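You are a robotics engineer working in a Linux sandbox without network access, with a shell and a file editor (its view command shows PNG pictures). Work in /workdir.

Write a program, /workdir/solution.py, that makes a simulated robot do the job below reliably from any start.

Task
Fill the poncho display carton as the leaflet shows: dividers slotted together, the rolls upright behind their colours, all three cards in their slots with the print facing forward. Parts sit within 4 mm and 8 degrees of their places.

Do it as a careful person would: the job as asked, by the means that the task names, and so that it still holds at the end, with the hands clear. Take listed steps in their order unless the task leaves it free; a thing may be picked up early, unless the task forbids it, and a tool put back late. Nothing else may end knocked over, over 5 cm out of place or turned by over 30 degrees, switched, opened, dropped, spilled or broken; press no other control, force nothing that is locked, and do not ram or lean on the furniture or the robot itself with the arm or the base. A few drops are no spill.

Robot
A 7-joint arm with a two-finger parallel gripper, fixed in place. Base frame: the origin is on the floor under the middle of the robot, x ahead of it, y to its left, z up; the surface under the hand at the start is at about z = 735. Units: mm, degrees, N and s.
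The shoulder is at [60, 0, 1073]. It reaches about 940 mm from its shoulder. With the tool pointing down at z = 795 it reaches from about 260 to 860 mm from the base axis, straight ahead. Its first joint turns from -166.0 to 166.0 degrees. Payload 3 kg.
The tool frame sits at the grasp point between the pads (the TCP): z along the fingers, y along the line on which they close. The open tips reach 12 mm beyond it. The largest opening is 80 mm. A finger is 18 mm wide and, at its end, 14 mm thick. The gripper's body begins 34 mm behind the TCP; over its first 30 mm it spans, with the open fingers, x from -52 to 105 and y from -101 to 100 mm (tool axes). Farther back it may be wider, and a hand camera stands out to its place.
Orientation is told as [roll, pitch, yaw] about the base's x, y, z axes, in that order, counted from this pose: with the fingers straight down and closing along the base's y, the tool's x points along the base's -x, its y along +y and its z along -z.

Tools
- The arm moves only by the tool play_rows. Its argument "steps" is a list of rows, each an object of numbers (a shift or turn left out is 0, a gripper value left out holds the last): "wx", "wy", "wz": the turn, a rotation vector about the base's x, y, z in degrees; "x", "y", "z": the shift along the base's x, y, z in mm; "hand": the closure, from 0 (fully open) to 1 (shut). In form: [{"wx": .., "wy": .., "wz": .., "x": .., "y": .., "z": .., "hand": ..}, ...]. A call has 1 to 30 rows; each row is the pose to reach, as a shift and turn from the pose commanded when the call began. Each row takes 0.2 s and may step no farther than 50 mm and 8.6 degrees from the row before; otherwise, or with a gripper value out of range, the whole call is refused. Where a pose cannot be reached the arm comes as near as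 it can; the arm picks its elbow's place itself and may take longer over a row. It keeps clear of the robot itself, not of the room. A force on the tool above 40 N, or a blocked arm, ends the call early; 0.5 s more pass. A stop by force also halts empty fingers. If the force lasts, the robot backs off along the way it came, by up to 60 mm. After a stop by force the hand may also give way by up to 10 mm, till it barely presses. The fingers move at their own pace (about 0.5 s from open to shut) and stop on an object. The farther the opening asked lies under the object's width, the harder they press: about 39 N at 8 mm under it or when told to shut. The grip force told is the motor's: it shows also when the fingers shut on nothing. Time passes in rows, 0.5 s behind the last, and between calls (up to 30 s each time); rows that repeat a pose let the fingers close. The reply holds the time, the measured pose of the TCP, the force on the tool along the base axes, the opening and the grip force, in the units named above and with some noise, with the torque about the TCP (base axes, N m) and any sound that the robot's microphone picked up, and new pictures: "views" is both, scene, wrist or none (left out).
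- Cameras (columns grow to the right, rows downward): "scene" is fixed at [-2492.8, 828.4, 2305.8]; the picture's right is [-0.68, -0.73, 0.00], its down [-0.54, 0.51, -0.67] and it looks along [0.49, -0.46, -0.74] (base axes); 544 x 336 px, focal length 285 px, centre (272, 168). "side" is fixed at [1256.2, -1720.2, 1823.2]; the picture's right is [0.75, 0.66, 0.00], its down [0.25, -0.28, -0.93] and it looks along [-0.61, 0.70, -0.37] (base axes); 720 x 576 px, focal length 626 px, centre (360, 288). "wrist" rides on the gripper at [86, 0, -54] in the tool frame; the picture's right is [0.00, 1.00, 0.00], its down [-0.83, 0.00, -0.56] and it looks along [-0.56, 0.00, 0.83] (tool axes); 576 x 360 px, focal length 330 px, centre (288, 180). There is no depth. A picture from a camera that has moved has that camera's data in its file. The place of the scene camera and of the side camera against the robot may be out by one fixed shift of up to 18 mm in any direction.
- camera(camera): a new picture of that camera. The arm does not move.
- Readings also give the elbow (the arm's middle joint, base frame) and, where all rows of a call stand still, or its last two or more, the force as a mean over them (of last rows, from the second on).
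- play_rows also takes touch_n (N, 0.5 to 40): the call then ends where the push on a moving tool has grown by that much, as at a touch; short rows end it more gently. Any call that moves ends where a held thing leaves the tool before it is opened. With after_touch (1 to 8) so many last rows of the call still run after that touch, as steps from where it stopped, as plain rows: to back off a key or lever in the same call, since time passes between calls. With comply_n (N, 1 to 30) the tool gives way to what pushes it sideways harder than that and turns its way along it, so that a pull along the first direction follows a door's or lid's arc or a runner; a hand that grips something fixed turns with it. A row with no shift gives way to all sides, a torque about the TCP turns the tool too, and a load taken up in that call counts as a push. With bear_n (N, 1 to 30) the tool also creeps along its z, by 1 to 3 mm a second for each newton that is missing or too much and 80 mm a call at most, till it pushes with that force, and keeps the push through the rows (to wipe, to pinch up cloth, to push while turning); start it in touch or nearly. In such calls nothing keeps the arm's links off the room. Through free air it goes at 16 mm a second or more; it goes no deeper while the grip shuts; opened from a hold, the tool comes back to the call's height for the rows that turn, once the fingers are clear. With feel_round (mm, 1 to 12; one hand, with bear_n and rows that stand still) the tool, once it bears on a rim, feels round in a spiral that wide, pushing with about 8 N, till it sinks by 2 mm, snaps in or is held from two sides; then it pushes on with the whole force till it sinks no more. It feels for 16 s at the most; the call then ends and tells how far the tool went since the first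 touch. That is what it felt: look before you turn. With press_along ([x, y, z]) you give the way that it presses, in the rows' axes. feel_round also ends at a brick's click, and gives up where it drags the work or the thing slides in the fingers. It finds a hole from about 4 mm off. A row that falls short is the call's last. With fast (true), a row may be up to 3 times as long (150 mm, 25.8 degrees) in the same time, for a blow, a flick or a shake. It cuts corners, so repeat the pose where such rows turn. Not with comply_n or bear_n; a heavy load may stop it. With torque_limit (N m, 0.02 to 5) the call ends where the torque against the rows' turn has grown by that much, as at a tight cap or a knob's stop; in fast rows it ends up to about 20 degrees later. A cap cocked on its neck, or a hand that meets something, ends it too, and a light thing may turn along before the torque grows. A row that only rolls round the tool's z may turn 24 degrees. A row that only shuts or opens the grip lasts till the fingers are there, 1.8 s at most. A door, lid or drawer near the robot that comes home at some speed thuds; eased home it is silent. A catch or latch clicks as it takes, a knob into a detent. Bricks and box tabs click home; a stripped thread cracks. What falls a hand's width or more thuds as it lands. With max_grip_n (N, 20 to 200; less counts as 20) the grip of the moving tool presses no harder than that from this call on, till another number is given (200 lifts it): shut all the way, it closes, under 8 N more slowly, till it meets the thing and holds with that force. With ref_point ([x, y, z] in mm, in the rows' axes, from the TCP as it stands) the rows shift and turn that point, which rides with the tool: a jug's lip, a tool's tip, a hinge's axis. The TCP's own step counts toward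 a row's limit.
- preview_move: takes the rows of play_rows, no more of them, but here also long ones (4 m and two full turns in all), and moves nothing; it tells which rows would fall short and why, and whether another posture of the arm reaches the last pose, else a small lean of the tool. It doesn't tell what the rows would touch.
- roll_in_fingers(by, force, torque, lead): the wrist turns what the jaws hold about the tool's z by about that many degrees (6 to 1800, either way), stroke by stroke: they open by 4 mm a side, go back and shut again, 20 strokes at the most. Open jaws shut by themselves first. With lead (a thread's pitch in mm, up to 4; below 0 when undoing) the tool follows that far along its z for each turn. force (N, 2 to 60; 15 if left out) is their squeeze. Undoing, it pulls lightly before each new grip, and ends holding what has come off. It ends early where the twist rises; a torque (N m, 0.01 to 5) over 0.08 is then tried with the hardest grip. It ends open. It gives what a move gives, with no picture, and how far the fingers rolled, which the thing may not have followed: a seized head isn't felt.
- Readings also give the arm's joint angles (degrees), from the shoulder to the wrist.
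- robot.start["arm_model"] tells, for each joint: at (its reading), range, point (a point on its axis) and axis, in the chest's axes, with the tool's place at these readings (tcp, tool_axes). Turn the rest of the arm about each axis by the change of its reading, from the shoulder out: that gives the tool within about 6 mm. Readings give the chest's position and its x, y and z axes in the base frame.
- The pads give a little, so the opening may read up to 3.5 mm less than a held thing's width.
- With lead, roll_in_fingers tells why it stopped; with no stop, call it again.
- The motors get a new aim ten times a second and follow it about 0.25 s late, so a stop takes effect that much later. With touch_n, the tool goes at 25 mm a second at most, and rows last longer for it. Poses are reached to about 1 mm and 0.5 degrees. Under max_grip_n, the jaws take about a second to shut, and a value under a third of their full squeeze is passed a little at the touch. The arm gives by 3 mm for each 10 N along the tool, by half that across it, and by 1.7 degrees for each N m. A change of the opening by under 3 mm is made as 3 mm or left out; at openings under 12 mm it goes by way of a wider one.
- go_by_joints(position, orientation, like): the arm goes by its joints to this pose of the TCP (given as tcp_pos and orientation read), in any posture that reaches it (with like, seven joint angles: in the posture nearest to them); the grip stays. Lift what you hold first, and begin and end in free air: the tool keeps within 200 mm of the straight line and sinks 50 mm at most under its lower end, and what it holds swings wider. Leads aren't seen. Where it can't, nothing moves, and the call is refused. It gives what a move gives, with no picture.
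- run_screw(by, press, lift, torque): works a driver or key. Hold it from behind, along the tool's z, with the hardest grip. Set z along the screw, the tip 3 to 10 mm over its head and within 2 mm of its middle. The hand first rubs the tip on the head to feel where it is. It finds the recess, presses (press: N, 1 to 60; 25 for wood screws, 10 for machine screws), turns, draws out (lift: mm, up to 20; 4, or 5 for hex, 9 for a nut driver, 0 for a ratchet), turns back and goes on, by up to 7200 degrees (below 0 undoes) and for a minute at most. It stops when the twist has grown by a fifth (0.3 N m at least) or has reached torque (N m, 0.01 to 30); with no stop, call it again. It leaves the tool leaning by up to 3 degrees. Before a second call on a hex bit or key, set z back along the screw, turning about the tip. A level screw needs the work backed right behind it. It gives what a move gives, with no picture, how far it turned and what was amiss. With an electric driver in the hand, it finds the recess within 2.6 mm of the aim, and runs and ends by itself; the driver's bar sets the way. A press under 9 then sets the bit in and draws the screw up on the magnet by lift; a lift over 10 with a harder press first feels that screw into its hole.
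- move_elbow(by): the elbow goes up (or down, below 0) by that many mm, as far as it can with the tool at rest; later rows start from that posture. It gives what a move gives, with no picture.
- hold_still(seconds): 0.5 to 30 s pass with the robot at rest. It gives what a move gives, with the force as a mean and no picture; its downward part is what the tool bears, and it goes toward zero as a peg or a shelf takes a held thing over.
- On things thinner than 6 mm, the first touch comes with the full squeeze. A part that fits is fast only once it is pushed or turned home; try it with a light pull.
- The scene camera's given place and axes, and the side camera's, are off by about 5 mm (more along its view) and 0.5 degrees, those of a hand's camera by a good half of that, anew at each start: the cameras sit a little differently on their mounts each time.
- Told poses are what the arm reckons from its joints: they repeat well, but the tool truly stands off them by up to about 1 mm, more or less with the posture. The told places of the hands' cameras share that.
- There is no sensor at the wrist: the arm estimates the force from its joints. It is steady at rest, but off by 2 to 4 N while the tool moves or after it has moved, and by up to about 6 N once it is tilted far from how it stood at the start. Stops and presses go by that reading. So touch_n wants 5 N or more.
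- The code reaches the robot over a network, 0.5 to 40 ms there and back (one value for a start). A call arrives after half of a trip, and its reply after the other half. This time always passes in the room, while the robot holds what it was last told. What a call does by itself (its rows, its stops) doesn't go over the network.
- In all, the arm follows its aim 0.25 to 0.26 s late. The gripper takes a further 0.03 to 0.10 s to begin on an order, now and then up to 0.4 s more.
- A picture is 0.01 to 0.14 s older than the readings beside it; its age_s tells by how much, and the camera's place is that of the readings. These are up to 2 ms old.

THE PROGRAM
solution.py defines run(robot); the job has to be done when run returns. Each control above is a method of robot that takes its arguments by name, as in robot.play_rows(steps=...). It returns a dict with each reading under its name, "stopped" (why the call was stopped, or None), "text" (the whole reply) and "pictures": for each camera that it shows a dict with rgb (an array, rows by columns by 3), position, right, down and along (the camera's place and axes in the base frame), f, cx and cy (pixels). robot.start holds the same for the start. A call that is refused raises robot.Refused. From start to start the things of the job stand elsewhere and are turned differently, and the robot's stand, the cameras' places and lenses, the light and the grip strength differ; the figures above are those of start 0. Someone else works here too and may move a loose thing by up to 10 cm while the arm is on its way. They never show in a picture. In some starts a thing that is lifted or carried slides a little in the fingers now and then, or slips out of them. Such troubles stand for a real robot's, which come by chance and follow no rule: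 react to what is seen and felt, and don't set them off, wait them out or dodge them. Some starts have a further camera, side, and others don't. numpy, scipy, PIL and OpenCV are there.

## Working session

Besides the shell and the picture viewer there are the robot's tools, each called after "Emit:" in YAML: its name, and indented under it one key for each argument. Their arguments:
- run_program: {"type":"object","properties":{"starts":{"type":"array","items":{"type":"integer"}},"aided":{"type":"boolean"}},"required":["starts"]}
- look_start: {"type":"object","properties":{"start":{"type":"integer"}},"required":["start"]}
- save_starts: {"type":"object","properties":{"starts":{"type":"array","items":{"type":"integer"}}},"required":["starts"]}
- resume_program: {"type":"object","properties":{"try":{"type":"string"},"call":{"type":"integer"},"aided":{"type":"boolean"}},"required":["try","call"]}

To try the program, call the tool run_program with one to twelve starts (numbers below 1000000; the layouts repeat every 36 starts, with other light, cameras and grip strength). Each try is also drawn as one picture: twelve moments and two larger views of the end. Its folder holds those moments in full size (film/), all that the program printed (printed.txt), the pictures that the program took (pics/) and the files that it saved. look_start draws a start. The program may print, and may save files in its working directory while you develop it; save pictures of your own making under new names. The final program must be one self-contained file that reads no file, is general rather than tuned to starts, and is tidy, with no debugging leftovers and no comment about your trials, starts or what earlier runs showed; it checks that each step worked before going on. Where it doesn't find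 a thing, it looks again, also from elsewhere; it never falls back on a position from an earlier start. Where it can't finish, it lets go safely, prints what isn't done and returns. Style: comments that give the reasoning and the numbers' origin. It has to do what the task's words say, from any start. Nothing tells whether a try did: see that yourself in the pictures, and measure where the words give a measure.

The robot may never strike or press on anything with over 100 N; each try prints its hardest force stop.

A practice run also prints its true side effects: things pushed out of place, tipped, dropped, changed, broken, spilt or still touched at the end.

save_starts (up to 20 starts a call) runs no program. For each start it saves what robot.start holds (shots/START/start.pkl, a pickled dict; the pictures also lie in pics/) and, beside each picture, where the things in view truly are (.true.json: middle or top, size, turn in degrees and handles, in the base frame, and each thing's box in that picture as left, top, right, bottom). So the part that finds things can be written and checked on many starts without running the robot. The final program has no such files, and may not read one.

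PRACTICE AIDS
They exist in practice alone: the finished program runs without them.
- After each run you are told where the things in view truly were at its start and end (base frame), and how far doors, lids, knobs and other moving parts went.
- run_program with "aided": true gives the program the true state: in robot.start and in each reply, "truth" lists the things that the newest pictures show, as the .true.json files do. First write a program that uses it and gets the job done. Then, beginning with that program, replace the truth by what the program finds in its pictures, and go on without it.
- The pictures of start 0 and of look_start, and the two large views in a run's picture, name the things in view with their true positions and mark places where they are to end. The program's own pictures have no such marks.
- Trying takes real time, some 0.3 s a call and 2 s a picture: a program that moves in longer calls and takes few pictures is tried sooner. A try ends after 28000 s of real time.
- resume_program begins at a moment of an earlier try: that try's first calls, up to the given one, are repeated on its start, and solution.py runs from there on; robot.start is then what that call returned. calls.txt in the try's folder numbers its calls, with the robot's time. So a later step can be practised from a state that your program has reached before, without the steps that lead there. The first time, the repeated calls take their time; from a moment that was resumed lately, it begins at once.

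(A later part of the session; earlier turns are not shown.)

```bash
cd /workdir && cat src/a_base.py
```

```text
"""Fill the poncho display carton as its leaflet shows.

The leaflet's order is kept: the two long dividers, the three short ones slotted over them, the rolls by colour
from left to right (yellow, red, blue, green), the header card, the ONE SIZE card and the NEW card.

The slots leave about half a millimetre of play, and the cameras' told places are several millimetres off. So the
wrist camera is first calibrated on the carton's rim, and the carton is measured anew before each part goes in.
Parts are lowered with a limit on the force, and the depth at which they stop tells whether they are home. A part
that slips out of the fingers is searched for and brought back to where the ordinary steps can take it.

Units are mm, degrees and N. Poses are 4 x 4 matrices in the base frame, unless a comment names another:
  carton  origin on the mat under the carton's middle; u (its x) toward its back, v (its y) to the left
  mat     the same axes, but tied to the mat with its stands; the carton is loose and may move against it
  foot    a part's own frame: origin in the middle of its underside, z up; a sheet's x is its normal
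A "sheet" is a divider or a card, and a "grip" is the tool's pose in a part's foot frame. Sizes of the parts and of
the mat are those of the kit, measured in calibrated pictures and by touch; those of the robot are from its
description and from robot.start["arm_model"].
"""
from collections import Counter, namedtuple
from contextlib import suppress
from functools import partial
from itertools import product
from operator import itemgetter

import cv2
import numpy as np
from scipy.optimize import least_squares
from scipy.spatial import cKDTree
from scipy.spatial.transform import Rotation


class Trouble(Exception):
    """A step did not work out; the text says which."""


class Lost(Trouble):
    """The held thing has left the fingers."""


class Stuck(Trouble):
    """Trying again would not help."""


# ---------------------------------------------------------------- geometry

first = itemgetter(0)


def pose(x=0.0, y=0.0, z=0.0, rx=0.0, ry=0.0, rz=0.0):
    """A pose that is turned about x, y, z in that order, then shifted. Arrays give a stack of poses."""
    values = np.stack(np.broadcast_arrays(x, y, z, rx, ry, rz), -1)
    T = np.zeros((*values.shape[:-1], 4, 4))
    T[..., :3, :3] = Rotation.from_euler('xyz', values[..., 3:], degrees=True).as_matrix()
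    T[..., :3, 3], T[..., 3, 3] = values[..., :3], 1.0
    return T


def apply(T, points):
    return np.asarray(points, float) @ T[:3, :3].T + T[:3, 3]


def inverse(T):
    return np.linalg.inv(T)


def unit(vector):
    return np.asarray(vector, float) / np.linalg.norm(vector)


def wrap(angle, middle=0.0):
    return (angle - middle + 180.0) % 360.0 - 180.0 + middle


def heading(T):
    return np.degrees(np.arctan2(T[1, 0], T[0, 0]))


def raised(T, by):
    return pose(z=by) @ T


def difference(start, goal):
    """The shift and the rotation vector from one pose to another."""
    return goal[:3, 3] - start[:3, 3], Rotation.from_matrix(goal[:3, :3] @ start[:3, :3].T).as_rotvec(degrees=True)


def between(start, goal, part):
    shift, turn = difference(start, goal)
    T = pose(*(start[:3, 3] + part * shift))
    T[:3, :3] = Rotation.from_rotvec(part * turn, degrees=True).as_matrix() @ start[:3, :3]
    return T


def unlike(tool, others, distance):
    """Whether a tool pose differs from all the others by that distance, or by 18 degrees in direction."""
    return all(np.linalg.norm((tool - other)[:3, 3]) > distance or tool[:3, 2] @ other[:3, 2] < 0.95
               for other in others)


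def nearest_on_path(path, T):
    options = []
    for start, goal in zip(path, path[1:]):
        way = goal[:3, 3] - start[:3, 3]
        options.append(between(start, goal, np.clip(way @ (T - start)[:3, 3] / (way @ way + 1e-9), 0, 1)))
    return min(options, key=lambda option: np.linalg.norm((option - T)[:3, 3]))


def shift_grid(half_x, half_y, pitch):
    """A grid of points in the x-y plane, round the origin."""
    x, y = (np.arange(-half, half + pitch / 2, pitch) for half in (half_x, half_y))
    return np.stack([*np.meshgrid(x, y, indexing='ij'), np.zeros((len(x), len(y)))], -1)


# ---------------------------------------------------------------- the arm

DOWN = np.diag([-1.0, 1.0, -1.0, 1.0])          # the tool's pose at orientation [0, 0, 0]
SHOULDER = np.array([60.0, 0.0, 1073.0])
WRIST_IN_TOOL = np.array([0.0, 0.0, -210.4])    # the point of the last axis that is level with the sixth
WRIST_OFFSET, FOREARM, UPPER_ARM = 88.0, 392.8, 326.6
STRETCH_LIMIT = 710.0                           # the two links' length, less a margin for the elbow's stop


def wrist_of(tool):
    """How far the arm has to stretch for a tool pose, and the angles of its last two joints there.

    This takes the fifth joint as straight, so that the arm is a plane triangle. The forearm's axis is set
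    off from that triangle's side by 12 degrees.
    """
    x, y, z = (SHOULDER - tool[:3, 3]) @ tool[:3, :3] - WRIST_IN_TOOL
    aside = np.hypot(x, y) - WRIST_OFFSET
    stretch = np.hypot(aside, z)
    at_wrist = np.arccos(np.clip((FOREARM ** 2 - UPPER_ARM ** 2 + stretch ** 2) / (2 * FOREARM * stretch), -1, 1))
    return stretch, np.degrees(np.arctan2(aside, -z) - at_wrist) - 12.0, wrap(-np.degrees(np.arctan2(y, x)), -45.0)


def reachable(tool):
    """Whether the wrist stays off the robot's own column, and its joints some degrees within their ranges."""
    stretch, sixth, seventh = wrist_of(tool)
    off_base = np.hypot(*apply(tool, WRIST_IN_TOOL)[:2]) > 240.0
    return off_base and 230.0 <= stretch <= STRETCH_LIMIT and -27.0 <= sixth <= 170.0 and -203.0 <= seventh <= 115.0


def within_reach(tool):
    """The pose, drawn toward the shoulder on its level as far as it takes to reach it."""
    inward = unit([*(SHOULDER - tool[:3, 3])[:2], 0.0])
    for distance in range(0, 200, 5):
        nearer = pose(*(distance * inward)) @ tool
        if wrist_of(nearer)[0] <= STRETCH_LIMIT:
            break
    return nearer


def dipped(tool):
    """The pose for a move by the joints. A hand that points ahead has its wrist near a stop, so it is dipped."""
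    lean = np.degrees(np.arccos(np.clip(-tool[2, 2], -1, 1)))
    turned = tool.copy()
    if lean > 48:
        turn = (lean - 30) * unit(np.cross(tool[:3, 2], (0, 0, -1)))
        turned[:3, :3] = Rotation.from_rotvec(turn, degrees=True).as_matrix() @ tool[:3, :3]
    return turned


def hand_boxes(opening):
    """The hand's half on its +y side, as boxes in the tool frame: fingertip, finger, body, camera, wrist."""
    pad = opening / 2
    return np.array([((-9, pad, -8), (9, pad + 15, 12)), ((-11, pad, -34), (11, pad + 24, -8)),
                     ((-52, 0, -120), (33, 101, -34)), ((33, 0, -120), (105, 50, -38)),
                     ((-55, 0, -270), (55, 55, -120))])


def hand_corners(tool, opening):
    half = np.array([corner for box in hand_boxes(opening) for corner in product(*box.T)])
    return apply(tool, np.vstack([half, half * (1, -1, 1)]))


def room_for(tool, opening, points):
    """The least distance from the hand to some points."""
    seen = apply(inverse(tool), points)
    seen[:, 1] = np.abs(seen[:, 1])
    return min(np.linalg.norm(np.maximum(low - seen, seen - high).clip(0), axis=1).min()
               for low, high in hand_boxes(opening))


class Arm:
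    """Moves the tool to poses, watches over what it holds and takes the wrist camera's pictures."""

    def __init__(self, robot):
        self.robot = robot
        self.mount = np.eye(4)      # the wrist camera's true pose against its told one
        self.held_width = None
        self.unreached = []         # poses of which the arm fell short
        self.note(robot.start)
        self.aim = self.tool        # the commanded pose, from which the rows count

    def note(self, reply):
        self.reply = reply
        self.tool = pose(*reply['tcp_pos'], *reply['orientation']) @ DOWN
        self.opening = reply['gripper_width']
        self.stopped = reply.get('stopped')

    def check_hold(self):
        left = 'left the tool' in (self.stopped or '')
        if left:
            self.aim = self.tool
        if self.held_width is not None and (left or self.opening < 0.3 * self.held_width):
            self.held_width = None
            raise Lost('it slipped out of the fingers')

    def move(self, *path, step=40.0, opening=None, rest=0, **options):
        """Go through the poses in straight lines, then rest for some rows. False if the robot stopped on the way."""
        poses, last = [], self.aim
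        for goal in path:
            # A row may step 50 mm and 8.6 degrees, and a call may have 30 rows.
            shift, turn = difference(last, goal)
            count = int(max(np.linalg.norm(shift) / step, np.linalg.norm(turn) / 7.0)) + 1
            poses += [between(last, goal, part) for part in np.arange(1, count + 1) / count]
            last = goal
        poses += [last] * rest
        for index in range(0, len(poses), 30):
            batch, rows = poses[index:index + 30], []
            for T in batch:
                values = np.concatenate(difference(self.aim, T)).tolist()
                rows.append(dict(zip(('x', 'y', 'z', 'wx', 'wy', 'wz'), values)))
                if opening is not None:
                    rows[-1]['hand'] = max(0.0, 1.0 - opening / 80.0)
            self.note(self.robot.play_rows(steps=rows, **options))
            self.aim = nearest_on_path([self.aim] + batch, self.tool) if self.stopped else batch[-1]
            if not self.stopped and np.linalg.norm((self.tool - self.aim)[:3, 3]) > 10.0:
                self.aim, self.stopped = self.tool, 'short of its aim'
                self.unreached.append(batch[-1])
            self.check_hold()
            if self.stopped:
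                return False
        return True

    def swing(self, goal):
        """Go by the joints through free air. This sets the elbow upright, which wanders off in long rows."""
        wrist = apply(goal, WRIST_IN_TOOL) - SHOULDER
        like = [np.degrees(np.arctan2(wrist[1], wrist[0])), 20, 0, 110, 0, 55, wrist_of(goal)[2]]
        turn = Rotation.from_matrix((goal @ DOWN)[:3, :3]).as_euler('xyz', degrees=True)
        try:
            self.note(self.robot.go_by_joints(position=goal[:3, 3].tolist(), orientation=turn.tolist(),
                                              like=[float(angle) for angle in like]))
        except self.robot.Refused:
            log('REFUSED')
            # Go in rows instead, turning the way round that keeps the last joint within its range.
            long_way = abs(like[6] - wrist_of(self.aim)[2]) > 180
            return self.move(between(self.aim, goal, 0.5) @ pose(rz=180 * long_way), goal)
        self.aim = self.tool if self.stopped else goal
        self.check_hold()
        return not self.stopped

    def bear_down(self, shift):
        """Go sideways by a little while pressing down, with twice the error of the force reading."""
        self.note(self.robot.play_rows(steps=[{'x': float(shift[0]), 'y': float(shift[1])}] * 2,
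                                       bear_n=8, press_along=[0, 0, -1]))
        self.aim = self.tool
        self.check_hold()

    def set_jaws(self, opening, squeeze=200):
        """Open or shut at rest; such a row lasts until the fingers are there."""
        self.held_width = None
        if abs(self.opening - opening) > 1.0:
            self.move(rest=1, opening=opening, max_grip_n=squeeze)

    def grasp(self, width, squeeze):
        """Shut the jaws; True if they hold something of that width. The pads give by up to 3.5 mm."""
        self.set_jaws(0, squeeze)
        if max(1.0, width - 4.0) < self.opening < width + 2.0:
            self.held_width = self.opening
        return self.held_width is not None

    def look(self):
        """A wrist picture. It is older than the readings, so the arm first rests for two rows."""
        self.move(rest=2, views='wrist')
        return View(self.reply['pictures']['wrist'], self.tool, self.mount)


# ---------------------------------------------------------------- pictures

CAMERA_IN_TOOL = np.array([86.0, 0.0, -54.0])
CAMERA_TILT = 34.2
RED, GREEN, BLUE = 0, 1, 2


class View:
    """One wrist picture, with the camera's pose.

    Colours are compared as ratios (differences of logarithms), because light and colour cast vary.
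    The 10 levels that are added before each logarithm keep the grain of dark pixels out.
    """

    def __init__(self, picture, tool, mount):
        self.rgb = np.asarray(picture['rgb'], np.float32)
        self.focal = picture['f']
        self.centre = np.array([picture['cx'], picture['cy']]) - 0.5    # counted from the first pixel's middle
        axes = np.array([picture['right'], picture['down'], picture['along']]).T
        self.told = pose(*apply(tool, CAMERA_IN_TOOL))
        self.told[:3, :3] = Rotation.from_matrix(axes).as_matrix()
        self.camera = self.told @ mount

    def project(self, points, camera=None):
        seen = apply(inverse(self.camera if camera is None else camera), points)
        return self.centre + self.focal * seen[..., :2] / np.maximum(seen[..., 2:], 1.0)

    def colours(self, points):
        """The colours at a grid of points; NaN outside the picture."""
        pixels = self.project(points).astype(np.float32)
        flat = pixels.reshape(-1, pixels.shape[-2], 2)
        found = cv2.remap(self.rgb, flat[..., 0], flat[..., 1], cv2.INTER_LINEAR,
                          borderMode=cv2.BORDER_CONSTANT, borderValue=(np.nan,) * 3)
        return found.reshape(*pixels.shape[:-1], 3)

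    def plan(self, frame, half_x, half_y, pitch):
        """The picture as a map of the frame's x-y plane, with the x of its rows and the y of its columns."""
        grid = shift_grid(half_x, half_y, pitch)
        return self.colours(apply(frame, grid)), grid[:, 0, 0], grid[0, :, 1]

    def on_level(self, pixel, z):
        """Where the ray through a pixel meets the level z."""
        ray = self.camera[:3, :3] @ [*((np.asarray(pixel) - self.centre) / self.focal), 1.0]
        return self.camera[:3, 3] + ray * (z - self.camera[2, 3]) / ray[2]


def looking_at(target, yaw, distance, pitch=0.0):
    """The tool pose that has the target in the middle of the wrist picture."""
    tool = pose(rz=yaw) @ pose(ry=pitch) @ DOWN
    tilt = np.radians(CAMERA_TILT)
    spot = CAMERA_IN_TOOL + distance * np.array([-np.sin(tilt), 0.0, np.cos(tilt)])
    tool[:3, 3] = target - tool[:3, :3] @ spot
    return tool


def shifted(image, rows, columns):
    """image[r + rows, c + columns] at each place r, c; 0 beyond the border."""
    move = np.float32([[1, 0, -columns], [0, 1, -rows]])
    return cv2.warpAffine(image, move, image.shape[1::-1])


def fall_along(view, frame, spots, across, along, channel, search):
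    """Where one colour channel falls most steeply across a line, within `search` mm of each of the spots.

    Gives the offsets along `across` and the falls (log ratio over 2.4 mm), 0 where none is seen.
    The profiles are sampled every 0.1 mm, and reach 15 samples beyond the search on each side.
    """
    offsets = np.arange(-search - 1.5, search + 1.55, 0.1)
    grid = (spots[:, None, None] + np.linspace(-1, 1, 7)[:, None, None] * along + offsets[:, None] * across)
    level = view.colours(apply(frame, grid))[..., channel].mean(1)
    whole = np.isfinite(level).all(1)
    level = np.nan_to_num(level)
    slope = -np.gradient(cv2.GaussianBlur(level, (0, 1), 4.0, borderType=cv2.BORDER_REPLICATE), axis=1)
    best = 15 + slope[:, 15:-15].argmax(1)
    index = np.arange(len(spots))
    fall = np.log((level[index, best - 12] + 10) / (level[index, best + 12] + 10))
    inside = (best > 15) & (best < len(offsets) - 16)
    return offsets[best], np.where(whole & inside, fall, 0.0)


# ---------------------------------------------------------------- seeing the carton and the mat

TABLE = 735.0           # the table's height in the base frame
TABLE_TO_MAT = 11.0     # the mat lies on a board
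RIM = 63.0              # the carton's height
# Four edges on the rim keep their contrast in any light: the outer ones of the white strips in the long walls,
# where blue falls, and of the brown liner in the short walls, where red falls toward the green skin.
# The liner's spots leave out the places where the dividers meet it.
WHITE_EDGE, LINER_EDGE = 82.0, 111.3
Edge = namedtuple('Edge', 'spots across channel')
RIM_EDGES = ([Edge([(side * WHITE_EDGE, v, RIM) for v in range(-105, 106, 10)], (side, 0, 0), BLUE)
              for side in (-1, 1)]
             + [Edge([(u, side * LINER_EDGE, RIM) for u in (-70, -60, -50, -40, -13, -4, 4, 13, 40, 50, 60, 70)],
                     (0, side, 0), RED) for side in (-1, 1)])
# The mat's front and left edges, where the wooden board gives way to blue.
MAT_EDGES = [Edge([(-181.5, v, 0) for v in range(10, 401, 15)], (1, 0, 0), RED),
             Edge([(u, 415.0, 0) for u in range(-170, 101, 15)], (0, -1, 0), RED)]


def spot_carton(view, rim_z):
    """The carton frame, roughly: the place and turn at which the weakest of the rim's four edges shows best."""
    middle = view.on_level(view.centre, rim_z)
    matches, pitch = [], 2.0
    for yaw in range(0, 180, 2):
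        frame = pose(*middle, rz=yaw)
        colours, x, y = view.plan(frame, 400, 400, pitch)
        level = np.log(colours + 10)
        blue, green = level[..., BLUE].copy(), level[..., GREEN] - level[..., RED]
        score = np.inf
        for side in (-1, 1):
            # Each contrast is averaged along its wall, over 210 and 140 mm.
            white = np.clip(np.nan_to_num(blue - shifted(blue, 2 * side, 0)), -0.5, 0.5)
            white = cv2.dilate(cv2.blur(white, (105, 1)), np.ones((3, 1)))
            liner = np.clip(np.nan_to_num(green - shifted(green, 0, -2 * side)), -0.5, 0.5)
            liner = cv2.dilate(cv2.blur(liner, (1, 71)), np.ones((1, 3)))
            score = np.minimum(score, np.minimum(shifted(white, side * (WHITE_EDGE - 2) / pitch, 0),
                                                 shifted(liner, 0, side * (LINER_EDGE + 2) / pitch)))
        row, column = np.unravel_index(score.argmax(), score.shape)
        matches.append((score[row, column], frame @ pose(x[row], y[column], -RIM)))
    carton = max(matches, key=first)[1]
    # The rim looks the same from behind; the carton's front is the side toward the robot.
    return carton if carton[:2, 0] @ carton[:2, 3] > 0 else carton @ pose(rz=180)


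def edge_marks(view, frame, edges, search):
    """Pixels where an edge shows with a contrast of a quarter or more, each with its edge's point and direction."""
    marks = []
    for spots, across, channel in edges:
        spots, across = np.array(spots, float), np.array(across)
        along = np.abs(across[[1, 0, 2]])
        offset, fall = fall_along(view, frame, spots, across, 4.0 * along, channel, search)
        pixels = view.project(apply(frame, spots + offset[:, None] * across))
        marks += [(*pixel, *spot, *along) for pixel, spot in zip(pixels[fall > 0.25], spots[fall > 0.25])]
    return np.array(marks).reshape(-1, 8)


def mark_errors(view, camera, frame, marks):
    """How many pixels each mark lies beside its edge."""
    start = view.project(apply(frame, marks[:, 2:5]), camera)
    way = view.project(apply(frame, marks[:, 2:5] + marks[:, 5:]), camera) - start
    off = marks[:, :2] - start
    return (way[:, 0] * off[:, 1] - way[:, 1] * off[:, 0]) / np.linalg.norm(way, axis=1)


def fit_edges(view, frame, edges, searches, free_height=False):
    """The frame whose edges fit one picture, sought ever more narrowly, and how many marks agree with it.

    The count is that of the edges along x or of those along y, whichever is less. The loss is a robust one,
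    as fingers and parts hide stretches of the edges.
    """
    for search in searches:
        marks = edge_marks(view, frame, edges, search)
        if len(marks) < 12:
            return frame, 0

        def moved(p):
            return frame @ pose(p[0], p[1], p[3] * free_height, rz=p[2])

        fit = least_squares(lambda p: np.r_[mark_errors(view, view.camera, moved(p), marks), 0.02 * p],
                            np.zeros(4), loss='soft_l1', f_scale=0.3)
        frame = moved(fit.x)
    return frame, int(marks[np.abs(fit.fun[:-4]) < 0.8, 5:7].sum(0).min())


def fit_mount(views, cartons):
    """The camera's true place on its mount, the carton frame and the median error, from several views of the rim."""
    marks = [edge_marks(view, carton, RIM_EDGES, 1.5) for view, carton in zip(views, cartons)]

    def unpack(p):
        return pose(*p[:6]), cartons[0] @ pose(*p[6:9], rz=p[9])

    def errors(p):
        mount, carton = unpack(p)
        return np.concatenate([mark_errors(view, view.told @ mount, carton, seen)
                               for view, seen in zip(views, marks)])

    fit = least_squares(errors, np.zeros(10), loss='soft_l1', f_scale=0.3)
    fit = least_squares(errors, fit.x, loss='cauchy', f_scale=0.4)
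    return *unpack(fit.x), np.median(np.abs(fit.fun))
```

```bash
cd /workdir && sed -n 1,290p src/c_job.py
```

```text
# ---------------------------------------------------------------- the workplace

TRAVEL = 230.0      # the TCP's height over the mat on its way: a held roll then passes 50 mm over those that stand
# In the mat frame: the front of the first stand, the board's front, back and sides, and the table's front.
FRONT_RAIL, BOARD_FRONT, BOARD_BACK, BOARD_SIDE, TABLE_FRONT = -163.0, -185.0, 145.0, 421.0, -225.0
CARTON_DEPTH, CARTON_WIDTH = 180.0, 230.0
RIM_OUTLINE = np.array([(u, side * CARTON_WIDTH / 2, RIM) for side in (-1, 1) for u in range(-90, 91, 10)]
                       + [(side * CARTON_DEPTH / 2, v, RIM) for side in (-1, 1) for v in range(-110, 111, 10)])
# The leaflet stands behind the mat and leans back by 30 degrees.
LEAFLET = np.array([(167 + 0.58 * z, v, z) for v in range(-210, 211, 15) for z in range(0, 200, 15)])


class Workplace:
    """Knows where things are, and moves the hand among them."""

    def __init__(self, robot):
        self.arm = Arm(robot)
        self.carton = self.mat = None
        self.rolls = []         # those that stand on the mat
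        self.fallen = []        # the foot frames of those that don't
        self.done = []          # the names of the parts that are in the carton
        self.tints = {}         # how each part's colour looks in this light
        self.put_back = None    # a function that puts the held part safely away
        self.travel = TRAVEL

    def at_travel_height(self, tool):
        return within_reach(raised(dipped(tool), max(0.0, self.carton[2, 3] + self.travel - tool[2, 3])))

    def approachable(self, tool):
        """Whether the arm can come down to a pose from travel height without its last joint running out."""
        high = self.at_travel_height(tool)
        (*_, before), (*_, after) = wrist_of(high), wrist_of(tool)
        return (reachable(high) and reachable(raised(tool, 40)) and abs(after - before) < 90 and -195 < after < 108
                and unlike(tool, self.arm.unreached, 100))

    def move(self, *path, **options):
        """A move that nothing should stop."""
        if not self.arm.move(*path, **options):
            raise Trouble(f'the arm was {self.arm.stopped}')

    def go(self, tool):
        """Up, across and down to a pose in free air."""
        arm = self.arm
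        if arm.aim[2, 3] < self.carton[2, 3] + self.travel - 15:
            self.move(self.at_travel_height(arm.aim))
        high = self.at_travel_height(tool)
        if not arm.swing(high):
            raise Trouble(f'the arm was {arm.stopped}')
        if tool[2, 3] < high[2, 3] - 1:
            self.move(tool, touch_n=15)

    def let_go(self, opening):
        self.arm.set_jaws(opening)
        self.move(within_reach(raised(self.arm.aim, 40)), step=12)
        self.travel = TRAVEL

    def look_at(self, frame, point, yaw, distance, pitch=0.0):
        self.go(looking_at(apply(frame, point), heading(frame) + yaw, distance, pitch))
        return self.arm.look()

    def on_plan(self, frame):
        """A frame's u and v on the mat."""
        return (inverse(self.mat) @ frame)[:2, 3]

    def empty_cells(self):
        return [cell for cell in CELLS if cell.name not in self.done]

    def roll_outlines(self, but=None):
        places = ([roll.place for roll in self.rolls if roll is not but]
                  + [apply(self.carton, cell.place) for cell in CELLS if cell.name in self.done])
        return ([place + ROLL_OUTLINE for place in places]
                + [apply(foot, ROLL_OUTLINE) for foot in self.fallen if foot is not but])

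    def obstacles(self, but=None):
        """Points on all that a hand may meet when it works from above."""
        return np.vstack([apply(self.mat, LEAFLET), apply(self.carton, RIM_OUTLINE), *self.roll_outlines(but)])

    def panels(self, but=None):
        """The carton's walls, the edges of board and table, the rails and the sheets: foot frame, length, height."""
        panels = ([(self.carton @ pose(u), CARTON_WIDTH, RIM) for u in (-90, -79, 79, 90)]
                  + [(self.carton @ pose(0, v, rz=90), CARTON_DEPTH, RIM) for v in (-113, 113)]
                  + [(self.mat @ pose(BOARD_FRONT, z=-TABLE_TO_MAT), 2 * BOARD_SIDE, TABLE_TO_MAT),
                     (self.mat @ pose(TABLE_FRONT, z=-TABLE_TO_MAT - 30), 1000, 30)])
        for sheet in DIVIDERS + CARDS:
            panels += [(self.mat @ sheet.stand @ pose(u), sheet.rail, RAIL) for u in (-8, 8)]
            if sheet is not but:
                foot = self.carton @ sheet.seat if sheet.name in self.done else self.mat @ sheet.stand
                panels.append((foot, sheet.length, sheet.height))
        return panels

    def clutter(self, but=None):
        """Points on all that a hand may meet when it comes in low; too close for a finger to fit between."""
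        return np.vstack([self.obstacles(but), *(apply(foot, patch(length / 2, height % 11, height, pitch=11))
                                                 for foot, length, height in self.panels(but))])

    def room(self, tool, opening, clutter):
        """How far the hand stays from the clutter, the board and the table; 0 out of reach."""
        u, v, z = apply(inverse(self.mat), hand_corners(tool, opening)).T
        off_board = np.max([z, BOARD_FRONT - u, u - BOARD_BACK, np.abs(v) - BOARD_SIDE], 0)
        off_ground = np.minimum(off_board, np.maximum(z + TABLE_TO_MAT, TABLE_FRONT - u)).min()
        return min(off_ground, room_for(tool, opening, clutter)) if off_ground > 0 and reachable(tool) else 0.0

    def free_spot(self, footprint, grip, opening, clutter):
        """A frame well within the mat, near the robot, with room for a held thing and for the hand."""
        taken = cKDTree(clutter[:, :2])
        places = product(range(-145, 110, 25), range(-380, 200, 20), range(-180, 180, 30))
        for u, v, turn in sorted(places, key=lambda p: np.linalg.norm(apply(self.mat, (*p[:2], 0))) + abs(p[2])):
            spot, on_mat = self.mat @ pose(u, v, rz=turn), apply(pose(u, v, rz=turn), footprint)
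            if (-175 < on_mat[:, 0].min() and on_mat[:, 0].max() < 130 and on_mat[:, 1].min() > -400
                    and taken.query(apply(spot, footprint)[:, :2])[0].min() > 16
                    and self.room(spot @ grip, opening, clutter) > 6 and self.approachable(spot @ grip)):
                return spot
        raise Trouble('there is no room on the mat')

    def find_carton(self):
        """Find the carton from where the hand is, or else along an arc round the robot."""
        arm, rim_z = self.arm, TABLE + TABLE_TO_MAT + RIM
        azimuth = np.degrees(np.arctan2(arm.tool[1, 3], arm.tool[0, 3]))
        for turn in (None, 0, 30, -30, 60, -60):
            if turn is not None:
                arm.swing(looking_at(apply(pose(rz=azimuth + turn), [610, 0, rim_z]), azimuth + turn, 460, 10))
            view = arm.look()
            carton, agree = fit_edges(view, spot_carton(view, rim_z), RIM_EDGES, (5.0, 2.0), True)
            log('spot', agree)
            if agree >= 16:     # two thirds of the marks on the short walls
                self.carton = carton
                return
        raise Trouble('the carton was not found')

    def calibrate(self):
        """Measure the camera's mount and the carton together.

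        The hand turns and tilts between the views: an error of the mount turns with it, the carton doesn't.
        If the carton is moved meanwhile the views disagree, and it begins anew.
        """
        for _ in range(3):
            self.find_carton()
            views, cartons = [], []
            for point, yaw, distance, pitch in (((0, 0), -60, 280, 0), ((0, 90), 0, 300, 0), ((0, -90), 0, 300, 0),
                                                ((-110, 0), 90, 300, 0), ((50, 0), 90, 300, 0), ((0, 0), 90, 270, 30),
                                                ((0, 0), 180, 280, 0), ((0, 0), 180, 260, 20)):
                view = self.look_at(self.carton, (*point, RIM), yaw, distance, pitch)
                # The mount's error shifts the carton by up to 15 mm from view to view, so each finds it afresh.
                carton, agree = fit_edges(view, spot_carton(view, self.carton[2, 3] + RIM), RIM_EDGES,
                                          (5.0, 3.0, 1.5), True)
                if agree >= 12:
                    views.append(view)
                    cartons.append(carton)
            if len(views) >= 6:
                mount, carton, error = fit_mount(views, cartons)
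                log('cal', len(views), error, mount[:3, 3], carton[:3, 3], heading(carton))
                if error < 0.4:     # pixels, which are about a millimetre each
                    self.arm.mount, self.carton = mount, carton
                    return
        raise Trouble('the views of the carton do not agree')

    def follow_carton(self, view, guess):
        """Measure the carton near a guess; True if a third of the short walls shows, as a held part hides much."""
        carton, agree = fit_edges(view, guess, RIM_EDGES, (4.0, 1.5))
        log('track', agree, (inverse(self.carton) @ carton)[:2, 3], heading(inverse(self.carton) @ carton))
        if agree >= 8:
            self.carton = carton
        return agree >= 8

    def check_carton(self, yaw):
        """Measure the carton anew, and search for it if it has been moved.

        The hand is turned as it will be for the next step, so that the arm's own errors are much the same.
        """
        for _ in range(2):
            for distance, pitch in ((300, 0), (400, 25)):
                if self.follow_carton(self.look_at(self.carton, (0, 0, RIM), yaw, distance, pitch), self.carton):
                    return
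            for side in (0, 60, -60):
                view = self.look_at(self.carton, (0, side, RIM), yaw, 450, 25)
                if self.follow_carton(view, spot_carton(view, self.carton[2, 3] + RIM)):
                    log('CARTON MOVED')
                    break
        raise Trouble('the carton was not found')

    def find_mat(self, guess):
        """Measure the mat by its front and left edges; gives the picture, which shows the stands.

        If the edges aren't near the guess, the sheets in their stands are sought from higher up for a better one.
        """
        waiting = [sheet for sheet in DIVIDERS + CARDS if sheet.name not in self.done]
        grid = shift_grid(120, 120, 2.0)

        def match(view, mat):
            shift, clarity = peak(grid, sum(outline_score(view, mat @ sheet.stand, sheet, grid, 2.0, False)
                                            for sheet in waiting))
            return clarity, mat @ pose(*shift)

        self.arm.set_jaws(80)
        for pitch in (0, 10, 20):
            view = self.look_at(guess, (-50, 275, 56), 0, 335, pitch / 2)
            mat, agree = fit_edges(view, guess, MAT_EDGES, (12.0, 2.0))
            log('rack', (inverse(guess) @ mat)[:3, 3], agree)
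            if agree >= 10:     # half of the marks on the left edge
                self.mat = mat
                return view
            view = self.look_at(guess, (-40, 275, 56), 0, 450, pitch)
            guess = max((match(view, guess @ pose(rz=turn)) for turn in range(-20, 21, 2)), key=first)[1]
        raise Trouble('the stands were not found')

    def learn_tints(self, view):
        """Note the sheets' tints while they are in their stands, in case one has to be searched for."""
        def tint(sheet):
            face = patch(0.4 * sheet.length, 0.6 * sheet.height, 0.9 * sheet.height)
            return np.nanmedian(tint_of(view.colours(apply(self.mat @ sheet.stand, face))), 0)

        brown = np.median([tint(sheet) for sheet in DIVIDERS], 0)
        self.tints.update({sheet.name: tint(sheet) if is_card(sheet) else brown for sheet in DIVIDERS + CARDS})


# ---------------------------------------------------------------- fitting the dividers and cards
# The force reading is off by up to 4 N in motion, so a touch is taken at 7 to 9 N, well under what harms card.

class SheetWork(Workplace):
    """Takes sheets from their stands by their faces and puts them into their slots."""

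    def see_sheet(self, sheet, foot, reach=25, least=0.28):
        """The frame, shifted along its y by up to `reach` to where the sheet stands; None if it is not there.

        Its outline has to show with the `least` contrast: as a rule, about half of that which counts in full.
        """
        self.arm.set_jaws(80)
        for distance, pitch in ((260, 0), (300, 12)):
            view = self.look_at(foot, (0, 0, sheet.height), 0, distance, pitch)
            grid = shift_grid(3 + sheet.height / 15, reach, 0.4)    # it may lean by 4 degrees in its gap
            shift, clarity = peak(grid, outline_score(view, foot, sheet, grid, 1.0))
            log('sheet', sheet.name.replace(' ', '_'), shift, clarity)
            if clarity > least:
                return foot @ pose(0, shift[1])
        return None

    def plan_grip(self, sheet, foot):
        """The grip nearest to the middle and to upright with which the arm reaches both the stand and the slot.

        Where reach is short, the hand tilts toward the robot in the sheet's plane, and the sheet is leaned as far
        as its stand allows. The last divider is always leaned, to keep the hand off the header card behind it.
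        Gives the grip, the foot frame so leaned, and which way the hand is turned.
        """
        seat, obstacles = self.carton @ sheet.seat, self.obstacles()
        leans = (-3.5,) if sheet is DIVIDERS[-1] else (0.0, -2.5)
        options = [(tilt + shift / 3 - lean - depth / 2 + (side < 0), tilt, shift, lean, depth, side)
                   for tilt in range(0, 48, 3) for shift in range(0, sheet.length // 2 - 12, 6)
                   for lean in leans for depth in sheet.depths for side in (90, -90)]
        for _, tilt, shift, lean, depth, side in sorted(options):
            grip = pose(0, -shift, sheet.height - depth, rx=tilt) @ pose(rz=side) @ DOWN
            leaning = foot @ pose(ry=lean)
            tools = leaning @ grip, raised(seat @ grip, 24)     # the last 24 mm may be left to press_home
            if (all(reachable(raised(tool, up)) for tool in tools for up in (0, 25))
                    and all(room_for(tool, THICKNESS, obstacles) > 2 for tool in tools)
                    and room_for(grip, 20, edge_of(sheet, sheet.height)) > 3):
                log('grip', sheet.name, tilt, side, lean, shift, depth)
                return grip, leaning, side
        raise Trouble(f'the {sheet.name} is out of reach')

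    def take_sheet(self, sheet, foot):
        """Grip a sheet and draw it out of its stand; gives the grip and which way the hand is turned."""
        arm = self.arm
        grip, foot, side = self.plan_grip(sheet, foot)
        tool = foot @ grip
        # Wide enough for a leaning sheet, and narrow enough to pass between the dividers, 43 mm apart.
        arm.set_jaws(18 + sheet.height / 5 if is_card(sheet) else 22)
        # To the last divider, and from it, the hand passes 15 mm farther in front of the header card.
        aside = pose(*(foot[:3, 0] * (-15 if sheet is DIVIDERS[-1] else 0)))
        above = tool @ pose(z=-46)
        self.go(within_reach(aside @ tool @ pose(z=-70)))
        self.move(aside @ above, above, tool, touch_n=8)
        if not arm.grasp(THICKNESS, 40):
            raise Trouble(f'the fingers missed the {sheet.name}')
        # The pads centre the sheet between them; in its plane, the hand's measured error stays in the grip.
        shift, turn = difference(grip, inverse(foot) @ arm.tool)
        grip = pose(0, *(grip[1:3, 3] + shift[1:]), rx=turn[0]) @ pose(*-grip[:3, 3]) @ grip
        self.travel = TRAVEL + sheet.height / 3
        self.put_back = partial(self.put_in_stand, sheet, grip)
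        self.move(foot @ pose(z=RAIL + 4) @ inverse(foot) @ tool, step=6)
        self.move(within_reach(aside @ foot @ pose(z=40) @ inverse(foot) @ tool), step=15)
        return grip, side

    def settle(self, standing):
        """Lower the held sheet onto its foot; gives how far over the pose the hand then stands.

        A sheet that hangs askew is turned square in the fingers by this, but its corner sticks and
        stops each push after a few degrees. So the push is renewed until the hand sinks no more.
        """
```

```bash
cd /workdir && sed -n 290,545p src/c_job.py
```

```text
        """
        arm = self.arm
        self.go(raised(standing, 45))
        for _ in range(10):
            level = arm.tool[2, 3]
            arm.move(raised(standing, (arm.tool - standing)[2, 3] + 3), raised(standing, -12), step=3, touch_n=12)
            log('levelled', (arm.tool - standing)[2, 3])
            if arm.tool[2, 3] > level - 1:
                break
        return (arm.tool - standing)[2, 3]

    def level_on_mat(self, sheet, grip):
        """Stand the held sheet on the mat, which squares it up and shows how far it has slid; gives the new grip."""
        spot = self.free_spot(edge_of(sheet, 0), grip, THICKNESS, self.clutter(sheet))
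        grip = raised(grip, self.settle(spot @ grip))
        self.put_back = partial(self.put_in_stand, sheet, grip)
        return grip

    def feel_for_gap(self, across, tall):
        """Move the held sheet over a rail, in steps smaller than its play in the gap, until it sinks.

        A tall one would only lean, so it is lifted for each step.
        """
        arm = self.arm
        for _ in range(20):
            level = arm.tool[2, 3]
            if tall:
                self.move(raised(arm.aim, 4))
            arm.bear_down(0.6 * across)
            if arm.tool[2, 3] < level - 2.5:
                return True
        return False

    def put_in_stand(self, sheet, grip):
        """Set the held sheet on the near rail of the spare stand, find the gap from there and let go."""
        arm, stand = self.arm, self.mat @ spare_stand(sheet)
        for beside in (-5, -8, -3):
            on_rail = stand @ pose(beside, z=RAIL) @ grip
            self.settle(on_rail)
            found = self.feel_for_gap(stand[:3, 0], grip[2, 3] > 50)
            arm.bear_down((0, 0))
            log('STAND', beside + (arm.tool - on_rail)[:3, 3] @ stand[:3, 0], RAIL + (arm.tool - on_rail)[2, 3])
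            if found or (arm.tool - on_rail)[2, 3] < 3 - RAIL:
                break
        arm.set_jaws(14)
        self.move(arm.aim @ pose(z=-40), step=12)

    def enter_slot(self, sheet, grip, aside):
        """One attempt to lower the sheet into its slot; gives how far the hand stopped over its seat, or None.

        The slot is hardly longer than the sheet. So the sheet goes in tipped, one corner first and a little
        inward; it is then moved against that end of the slot and levelled, which brings the other corner in.
        """
        arm, seat = self.arm, self.carton @ sheet.seat @ pose(0, aside)
        slot_depth, corner = RIM - sheet.seat[2, 3], pose(0, -sheet.tab / 2)
        tip, inward = np.degrees(min(14 / sheet.tab, 0.12)), min(3.0, sheet.tab / 50)

        def at(across, along, height, tip=0.0):
            return (seat @ pose(across, along, slot_depth) @ corner @ pose(rx=tip) @ inverse(corner)
                    @ pose(z=height) @ grip)

        # A tilted hand may come near the rim or the rolls before the sheet is home; it stops short of them.
        seated, obstacles = at(0, -0.7, -slot_depth), self.obstacles()
        lowest = next((up for up in range(-6, 24) if room_for(raised(seated, up), 14, obstacles) > 2), 24)
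        deepest, hover = lowest - slot_depth, 35
        self.go(at(0, inward, 60, tip))
        # A corner that lands on the rim is lifted a little and tried beside, in steps of the slot's play.
        for across in (0, -0.6, 0.6, 0, -1.2, 1.2, -0.6, 0.6, -1.8, 1.8):
            self.move(at(across, inward, hover, tip), rest=2)
            entered = arm.move(at(across, inward, -4, tip), at(across, -1.5, -4, tip),
                               at(across, -1.0, max(-16, deepest), tip), at(across, -0.7, max(-22, deepest)),
                               step=3, touch_n=8)
            log('tap', across, entered, apply(inverse(seat) @ arm.tool @ inverse(grip), (0, 0, 0)), (arm.tool - at(across, inward, 0, tip))[2, 3])
            if entered or abs((arm.tool - at(across, inward, 0, tip))[2, 3]) > 2:
                break
            hover = 6
        if entered and deepest < -22:
            arm.move(at(across, -0.7, deepest), step=4, touch_n=9)
        short = (arm.tool - seated)[2, 3]
        log('seated', sheet.name.replace(' ', '_'), across, lowest, entered, short, apply(inverse(seat) @ arm.tool @ inverse(grip), (0, 0, 0)))
        if entered and short < max(lowest + 3, 12):     # it may have slid down in the fingers by that much
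            return short
        log('MISSED')
        self.move(raised(arm.aim, slot_depth + 30 - short), step=8)
        return None

    def insert_sheet(self, sheet, grip, side):
        """Lower the held sheet into its slot; gives how far the hand stopped over its seat.

        A miss means that the sheet has slid in the fingers or has met the slot's end. So it is squared up, the
        carton is measured again, and from the third attempt on the aim is varied along the slot.
        """
        for aside in (0, 0, 1.5, -1.5, 2.5, -2.5, 4, -4):
            self.check_carton(wrap(side + heading(sheet.seat), 45))
            short = self.enter_slot(sheet, grip, aside)
            if short is not None:
                return short
            grip = self.level_on_mat(sheet, grip)
        raise Trouble(f'the {sheet.name} does not go into its slot')

    def press_home(self, sheet):
        """Press on the sheet's top with the shut fingertips; gives how high it stands over its seat."""
        arm, top = self.arm, self.carton @ sheet.seat @ pose(z=sheet.height + 12)
        # The hand keeps its long side along the carton's. On a short divider it presses with one fingertip.
        touching = top @ (pose(7, rz=90) if heading(sheet.seat) else pose()) @ DOWN
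        arm.set_jaws(0, 20)
        self.go(within_reach(raised(touching, 32)))
        arm.move(raised(touching, 32), raised(touching, -6), step=3, touch_n=7)
        high = (arm.tool - touching)[2, 3]
        log('pressed', high)
        self.move(within_reach(raised(touching, 35)))
        return high

    def fit_sheet(self, sheet, foot):
        """Take a sheet to its seat, to within 3 of the 4 mm allowed. One that jams is drawn out again."""
        for _ in range(3):
            high = self.insert_sheet(sheet, *self.take_sheet(sheet, foot))
            self.let_go(14)
            if abs(high) > 1.5:
                high = self.press_home(sheet)
            if abs(high) < 3.0:
                return
            log('NOT HOME')
            foot = raised(self.carton @ sheet.seat, high)
        raise Trouble(f'the {sheet.name} does not go home')


def spare_stand(sheet):
    """The empty stand with the most room round it: the second, as the first is close to the table's edge."""
    return DIVIDERS[0 if sheet is DIVIDERS[0] else 1].stand


# ---------------------------------------------------------------- fitting the rolls

class RollWork(Workplace):
    """Takes rolls that stand on the mat and puts them into their cells."""

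    def __init__(self, robot):
        super().__init__(robot)
        self.false_caps = []    # seen as standing rolls, but not there to take: a leaning roll looks like that

    def survey_rolls(self):
        """Find the rolls that stand on the mat. Two pictures must agree, or a cap at another height could mislead."""
        self.arm.set_jaws(80)
        views, sightings = [], []
        for point, yaw, distance, pitch in (((-30, -270), 0, 350, 12), ((-30, -240), 90, 430, 25),
                                            ((-30, -60), 0, 430, 20), ((-30, 0), 90, 430, 25)):
            views.append(self.look_at(self.mat, (*point, ROLL_HEIGHT), yaw, distance, pitch))
            sightings += find_rolls(views[-1], self.mat @ pose(-20, -130), 260, 380)
            self.rolls = []
            for roll in sightings:
                u, v, _ = apply(inverse(self.carton), roll.place)
                outside = abs(u) > CARTON_DEPTH / 2 or abs(v) > CARTON_WIDTH / 2
                known = any(np.linalg.norm(roll.place - other.place) < 30 for other in self.rolls + self.false_caps)
                if outside and not known and sum(roll_shows(view, roll) for view in views) > 1:
                    self.rolls.append(roll)
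                    self.tints.setdefault(roll.colour, roll.tint)
            log('rolls', len(self.rolls), 'empty', len(self.empty_cells())) if len(views) > 1 else 0
            if len(self.rolls) >= len(self.empty_cells()):
                return

    def rolls_in_carton(self):
        """The rolls that are seen upright in cells, by the cells' names."""
        self.arm.set_jaws(80)
        seen = {}
        for yaw, distance, pitch in ((90, 330, 25), (0, 380, 25)):
            view = self.look_at(self.carton, (0, 0, RIM), yaw, distance, pitch)
            self.follow_carton(view, self.carton)
            seen.update({cell.name: roll for roll in find_rolls(view, self.carton @ pose(z=4), 70, 95)
                         for cell in CELLS if np.linalg.norm(roll.place - apply(self.carton, cell.place)) < 10})
            log('cells', len(seen))
            if len(seen) == len(CELLS):
                break
        return seen

    def roll_grip(self, roll):
        """The most upright tool pose for a roll that is within reach and leaves the hand room, and its lean.

        The fingers close along a diagonal if they can, where the neighbours are farthest away.
        """
        obstacles = self.obstacles(but=roll)
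        for lean in sorted(range(-36, 37, 4), key=abs):
            options = []
            for yaw in range(-135, 225, 15):
                tool = (pose(*roll.place, rz=heading(self.mat) + yaw)
                        @ pose(z=ROLL_GRIP + min(abs(lean) / 3, 5), ry=lean) @ DOWN)
                if reachable(tool) and reachable(raised(tool, 30)):
                    room = room_for(tool, 60, obstacles)
                    if room > 2:
                        options.append((min(room, 8) - abs(yaw - 45) / 90, yaw, tool))
            if options:
                return max(options)[2], lean
        return None, None

    def take_roll(self, colour):
        """Pick up the handiest roll of that colour, after a look from close by; gives the hand's lean."""
        arm = self.arm
        options = [(roll, *self.roll_grip(roll)) for roll in self.rolls if roll.colour == colour]
        options = [option for option in options if option[1] is not None]
        if not options:
            raise Trouble(f'no {colour} roll stands within reach')
        roll, tool, lean = min(options, key=lambda option: (abs(option[2]), np.linalg.norm(option[0].place)))
        arm.set_jaws(60)        # 7 mm to spare on each side
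        self.false_caps.append(roll)
        self.go(within_reach(tool @ pose(z=-85)))
        view = arm.look()
        near = [seen.place for seen in find_rolls(view, pose(*roll.place), 8, 8) if seen.colour == colour]
        place = near[0] if near else roll.place
        if np.linalg.norm(place - roll.place) > 4 or not (near or roll_shows(view, roll)):
            raise Trouble(f'the {colour} roll is not where it was seen')
        log('roll', colour, lean, place - roll.place)
        tool = pose(*(place - roll.place)) @ tool
        self.move(tool @ pose(z=-42))
        self.move(tool, touch_n=8)
        if not arm.grasp(2 * ROLL_RADIUS, 25):      # a light grip, as a roll may be soft
            raise Trouble(f'the fingers missed the {colour} roll')
        self.false_caps.pop()
        self.rolls = [other for other in self.rolls if other is not roll]
        self.put_back = partial(self.set_roll_down, inverse(pose(*place, rz=heading(self.mat))) @ tool)
        self.move(raised(tool, 30), step=15)
        return lean

    def set_roll_down(self, grip, rest=np.eye(4)):
        """Put the held roll on a free spot of the mat; `rest` is its foot frame against that spot."""
        resting = self.free_spot(apply(rest, ROLL_OUTLINE), rest @ grip, 60, self.clutter()) @ rest @ grip
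        self.go(raised(resting, 35))
        self.arm.move(raised(resting, -12), step=4, touch_n=9)
        log('set down', (self.arm.tool - resting)[2, 3])
        self.let_go(60)

    def fit_roll(self, cell):
        """Fill a cell. Only an upright hand fits among the rolls, so a roll that is far off is first set nearer."""
        arm = self.arm
        for _ in range(3):
            if not self.take_roll(cell.colour):
                break
            self.put_back()
            self.survey_rolls()
        else:
            raise Trouble(f'the {cell.name} cannot be taken from above')
        for _ in range(3):
            # Turned by 45 degrees, the fingers go down in the cell's corners, between the neighbours.
            self.check_carton(45)
            seated = self.carton @ pose(*cell.place, rz=45) @ pose(z=ROLL_GRIP) @ DOWN
            self.move(raised(seated, 125), raised(seated, 78), rest=2)
            arm.move(raised(seated, -5), touch_n=9, step=6)
            log('placed', cell.colour, bool(arm.stopped), (arm.tool - seated)[2, 3])
            # On the dividers it would stop 56 mm short; 20 mm allow for a roll that has slid in the fingers.
            if (arm.tool - seated)[2, 3] < 20:
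                self.let_go(54)
                return
            log('MISSED')
        raise Trouble(f'the {cell.name} does not go into its cell')
```

```bash
cd /workdir && ls runs | tail -12; ls runs/037_start169 | head -30; sed -n 150,172p runs/037_start169/calls.txt | cut -c1-600; grep -n "PUSH\|FOUND\|TROUBLE\|RESCUE" runs/037_start169/log.txt | head -20; cat runs/037_start169/printed.txt | cut -c1-600 | tail -20
```

```text
036_start208
036_start209
036_start210
036_start211
037_start154
037_start155
037_start156
037_start168
037_start169
037_start170
037_start171
037_start206
calls.txt
film
film.png
log.txt
pics
pics.pkl
printed.txt
solution.py
150 329.1 s play_rows
151 331.2 s go_by_joints
152 332.1 s play_rows
153 335.2 s go_by_joints
154 336.1 s play_rows
155 338.8 s go_by_joints
156 339.8 s play_rows
157 373.5 s play_rows
158 378.7 s go_by_joints
159 387.8 s play_rows
160 389.1 s play_rows
161 391.0 s play_rows
162 391.8 s play_rows
163 394.0 s play_rows
164 396.3 s play_rows
165 397.9 s play_rows
166 399.4 s play_rows
167 401.4 s go_by_joints
168 402.2 s play_rows
169 403.1 s play_rows
170 405.7 s go_by_joints
171 406.6 s play_rows
172 407.5 s go_by_joints
149:## TROUBLE it slipped out of the fingers
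160:## TROUBLE the right short divider is not in its stand
179:## FOUND [ 28.03 276.57  10.07] [ 0.01 -1.   -0.  ] [-0.4  -0.   -0.91] 0.78
190:## FOUND [ 28.01 276.7   10.27] [ 0. -1.  0.] [-0.4  -0.   -0.92] 0.84
192:## PUSH 9.40 -0.50 [ 43.13 372.74  21.57] [ 0.34 -0.   -0.94] [0. 1. 0.] [ -0.   -55.01   0.  ] [ -1.59 228.66] [ 0.05  1.   -0.  ]
198:## PUSHING False -3.20
202:## PUSHED [ 0.2  46.84 57.5 ]
237:## TROUBLE the carton was not found
272:## TROUBLE the carton was not found
307:## TROUBLE the carton was not found
342:## TROUBLE the carton was not found
377:## TROUBLE the carton was not found
412:## TROUBLE the carton was not found
447:## TROUBLE the carton was not found
482:## TROUBLE the carton was not found
516:## TROUBLE the carton was not found
550:## TROUBLE the carton was not found
584:## TROUBLE the carton was not found
618:## TROUBLE the carton was not found
652:## TROUBLE the carton was not found
Stopped: the carton was not found.
Not done: right short divider, back yellow roll, middle yellow roll, front yellow roll, back red roll, middle red roll, front red roll, back blue roll, middle blue roll, front blue roll, back green roll, middle green roll, front green roll, header card, ONE SIZE card, NEW card.
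```

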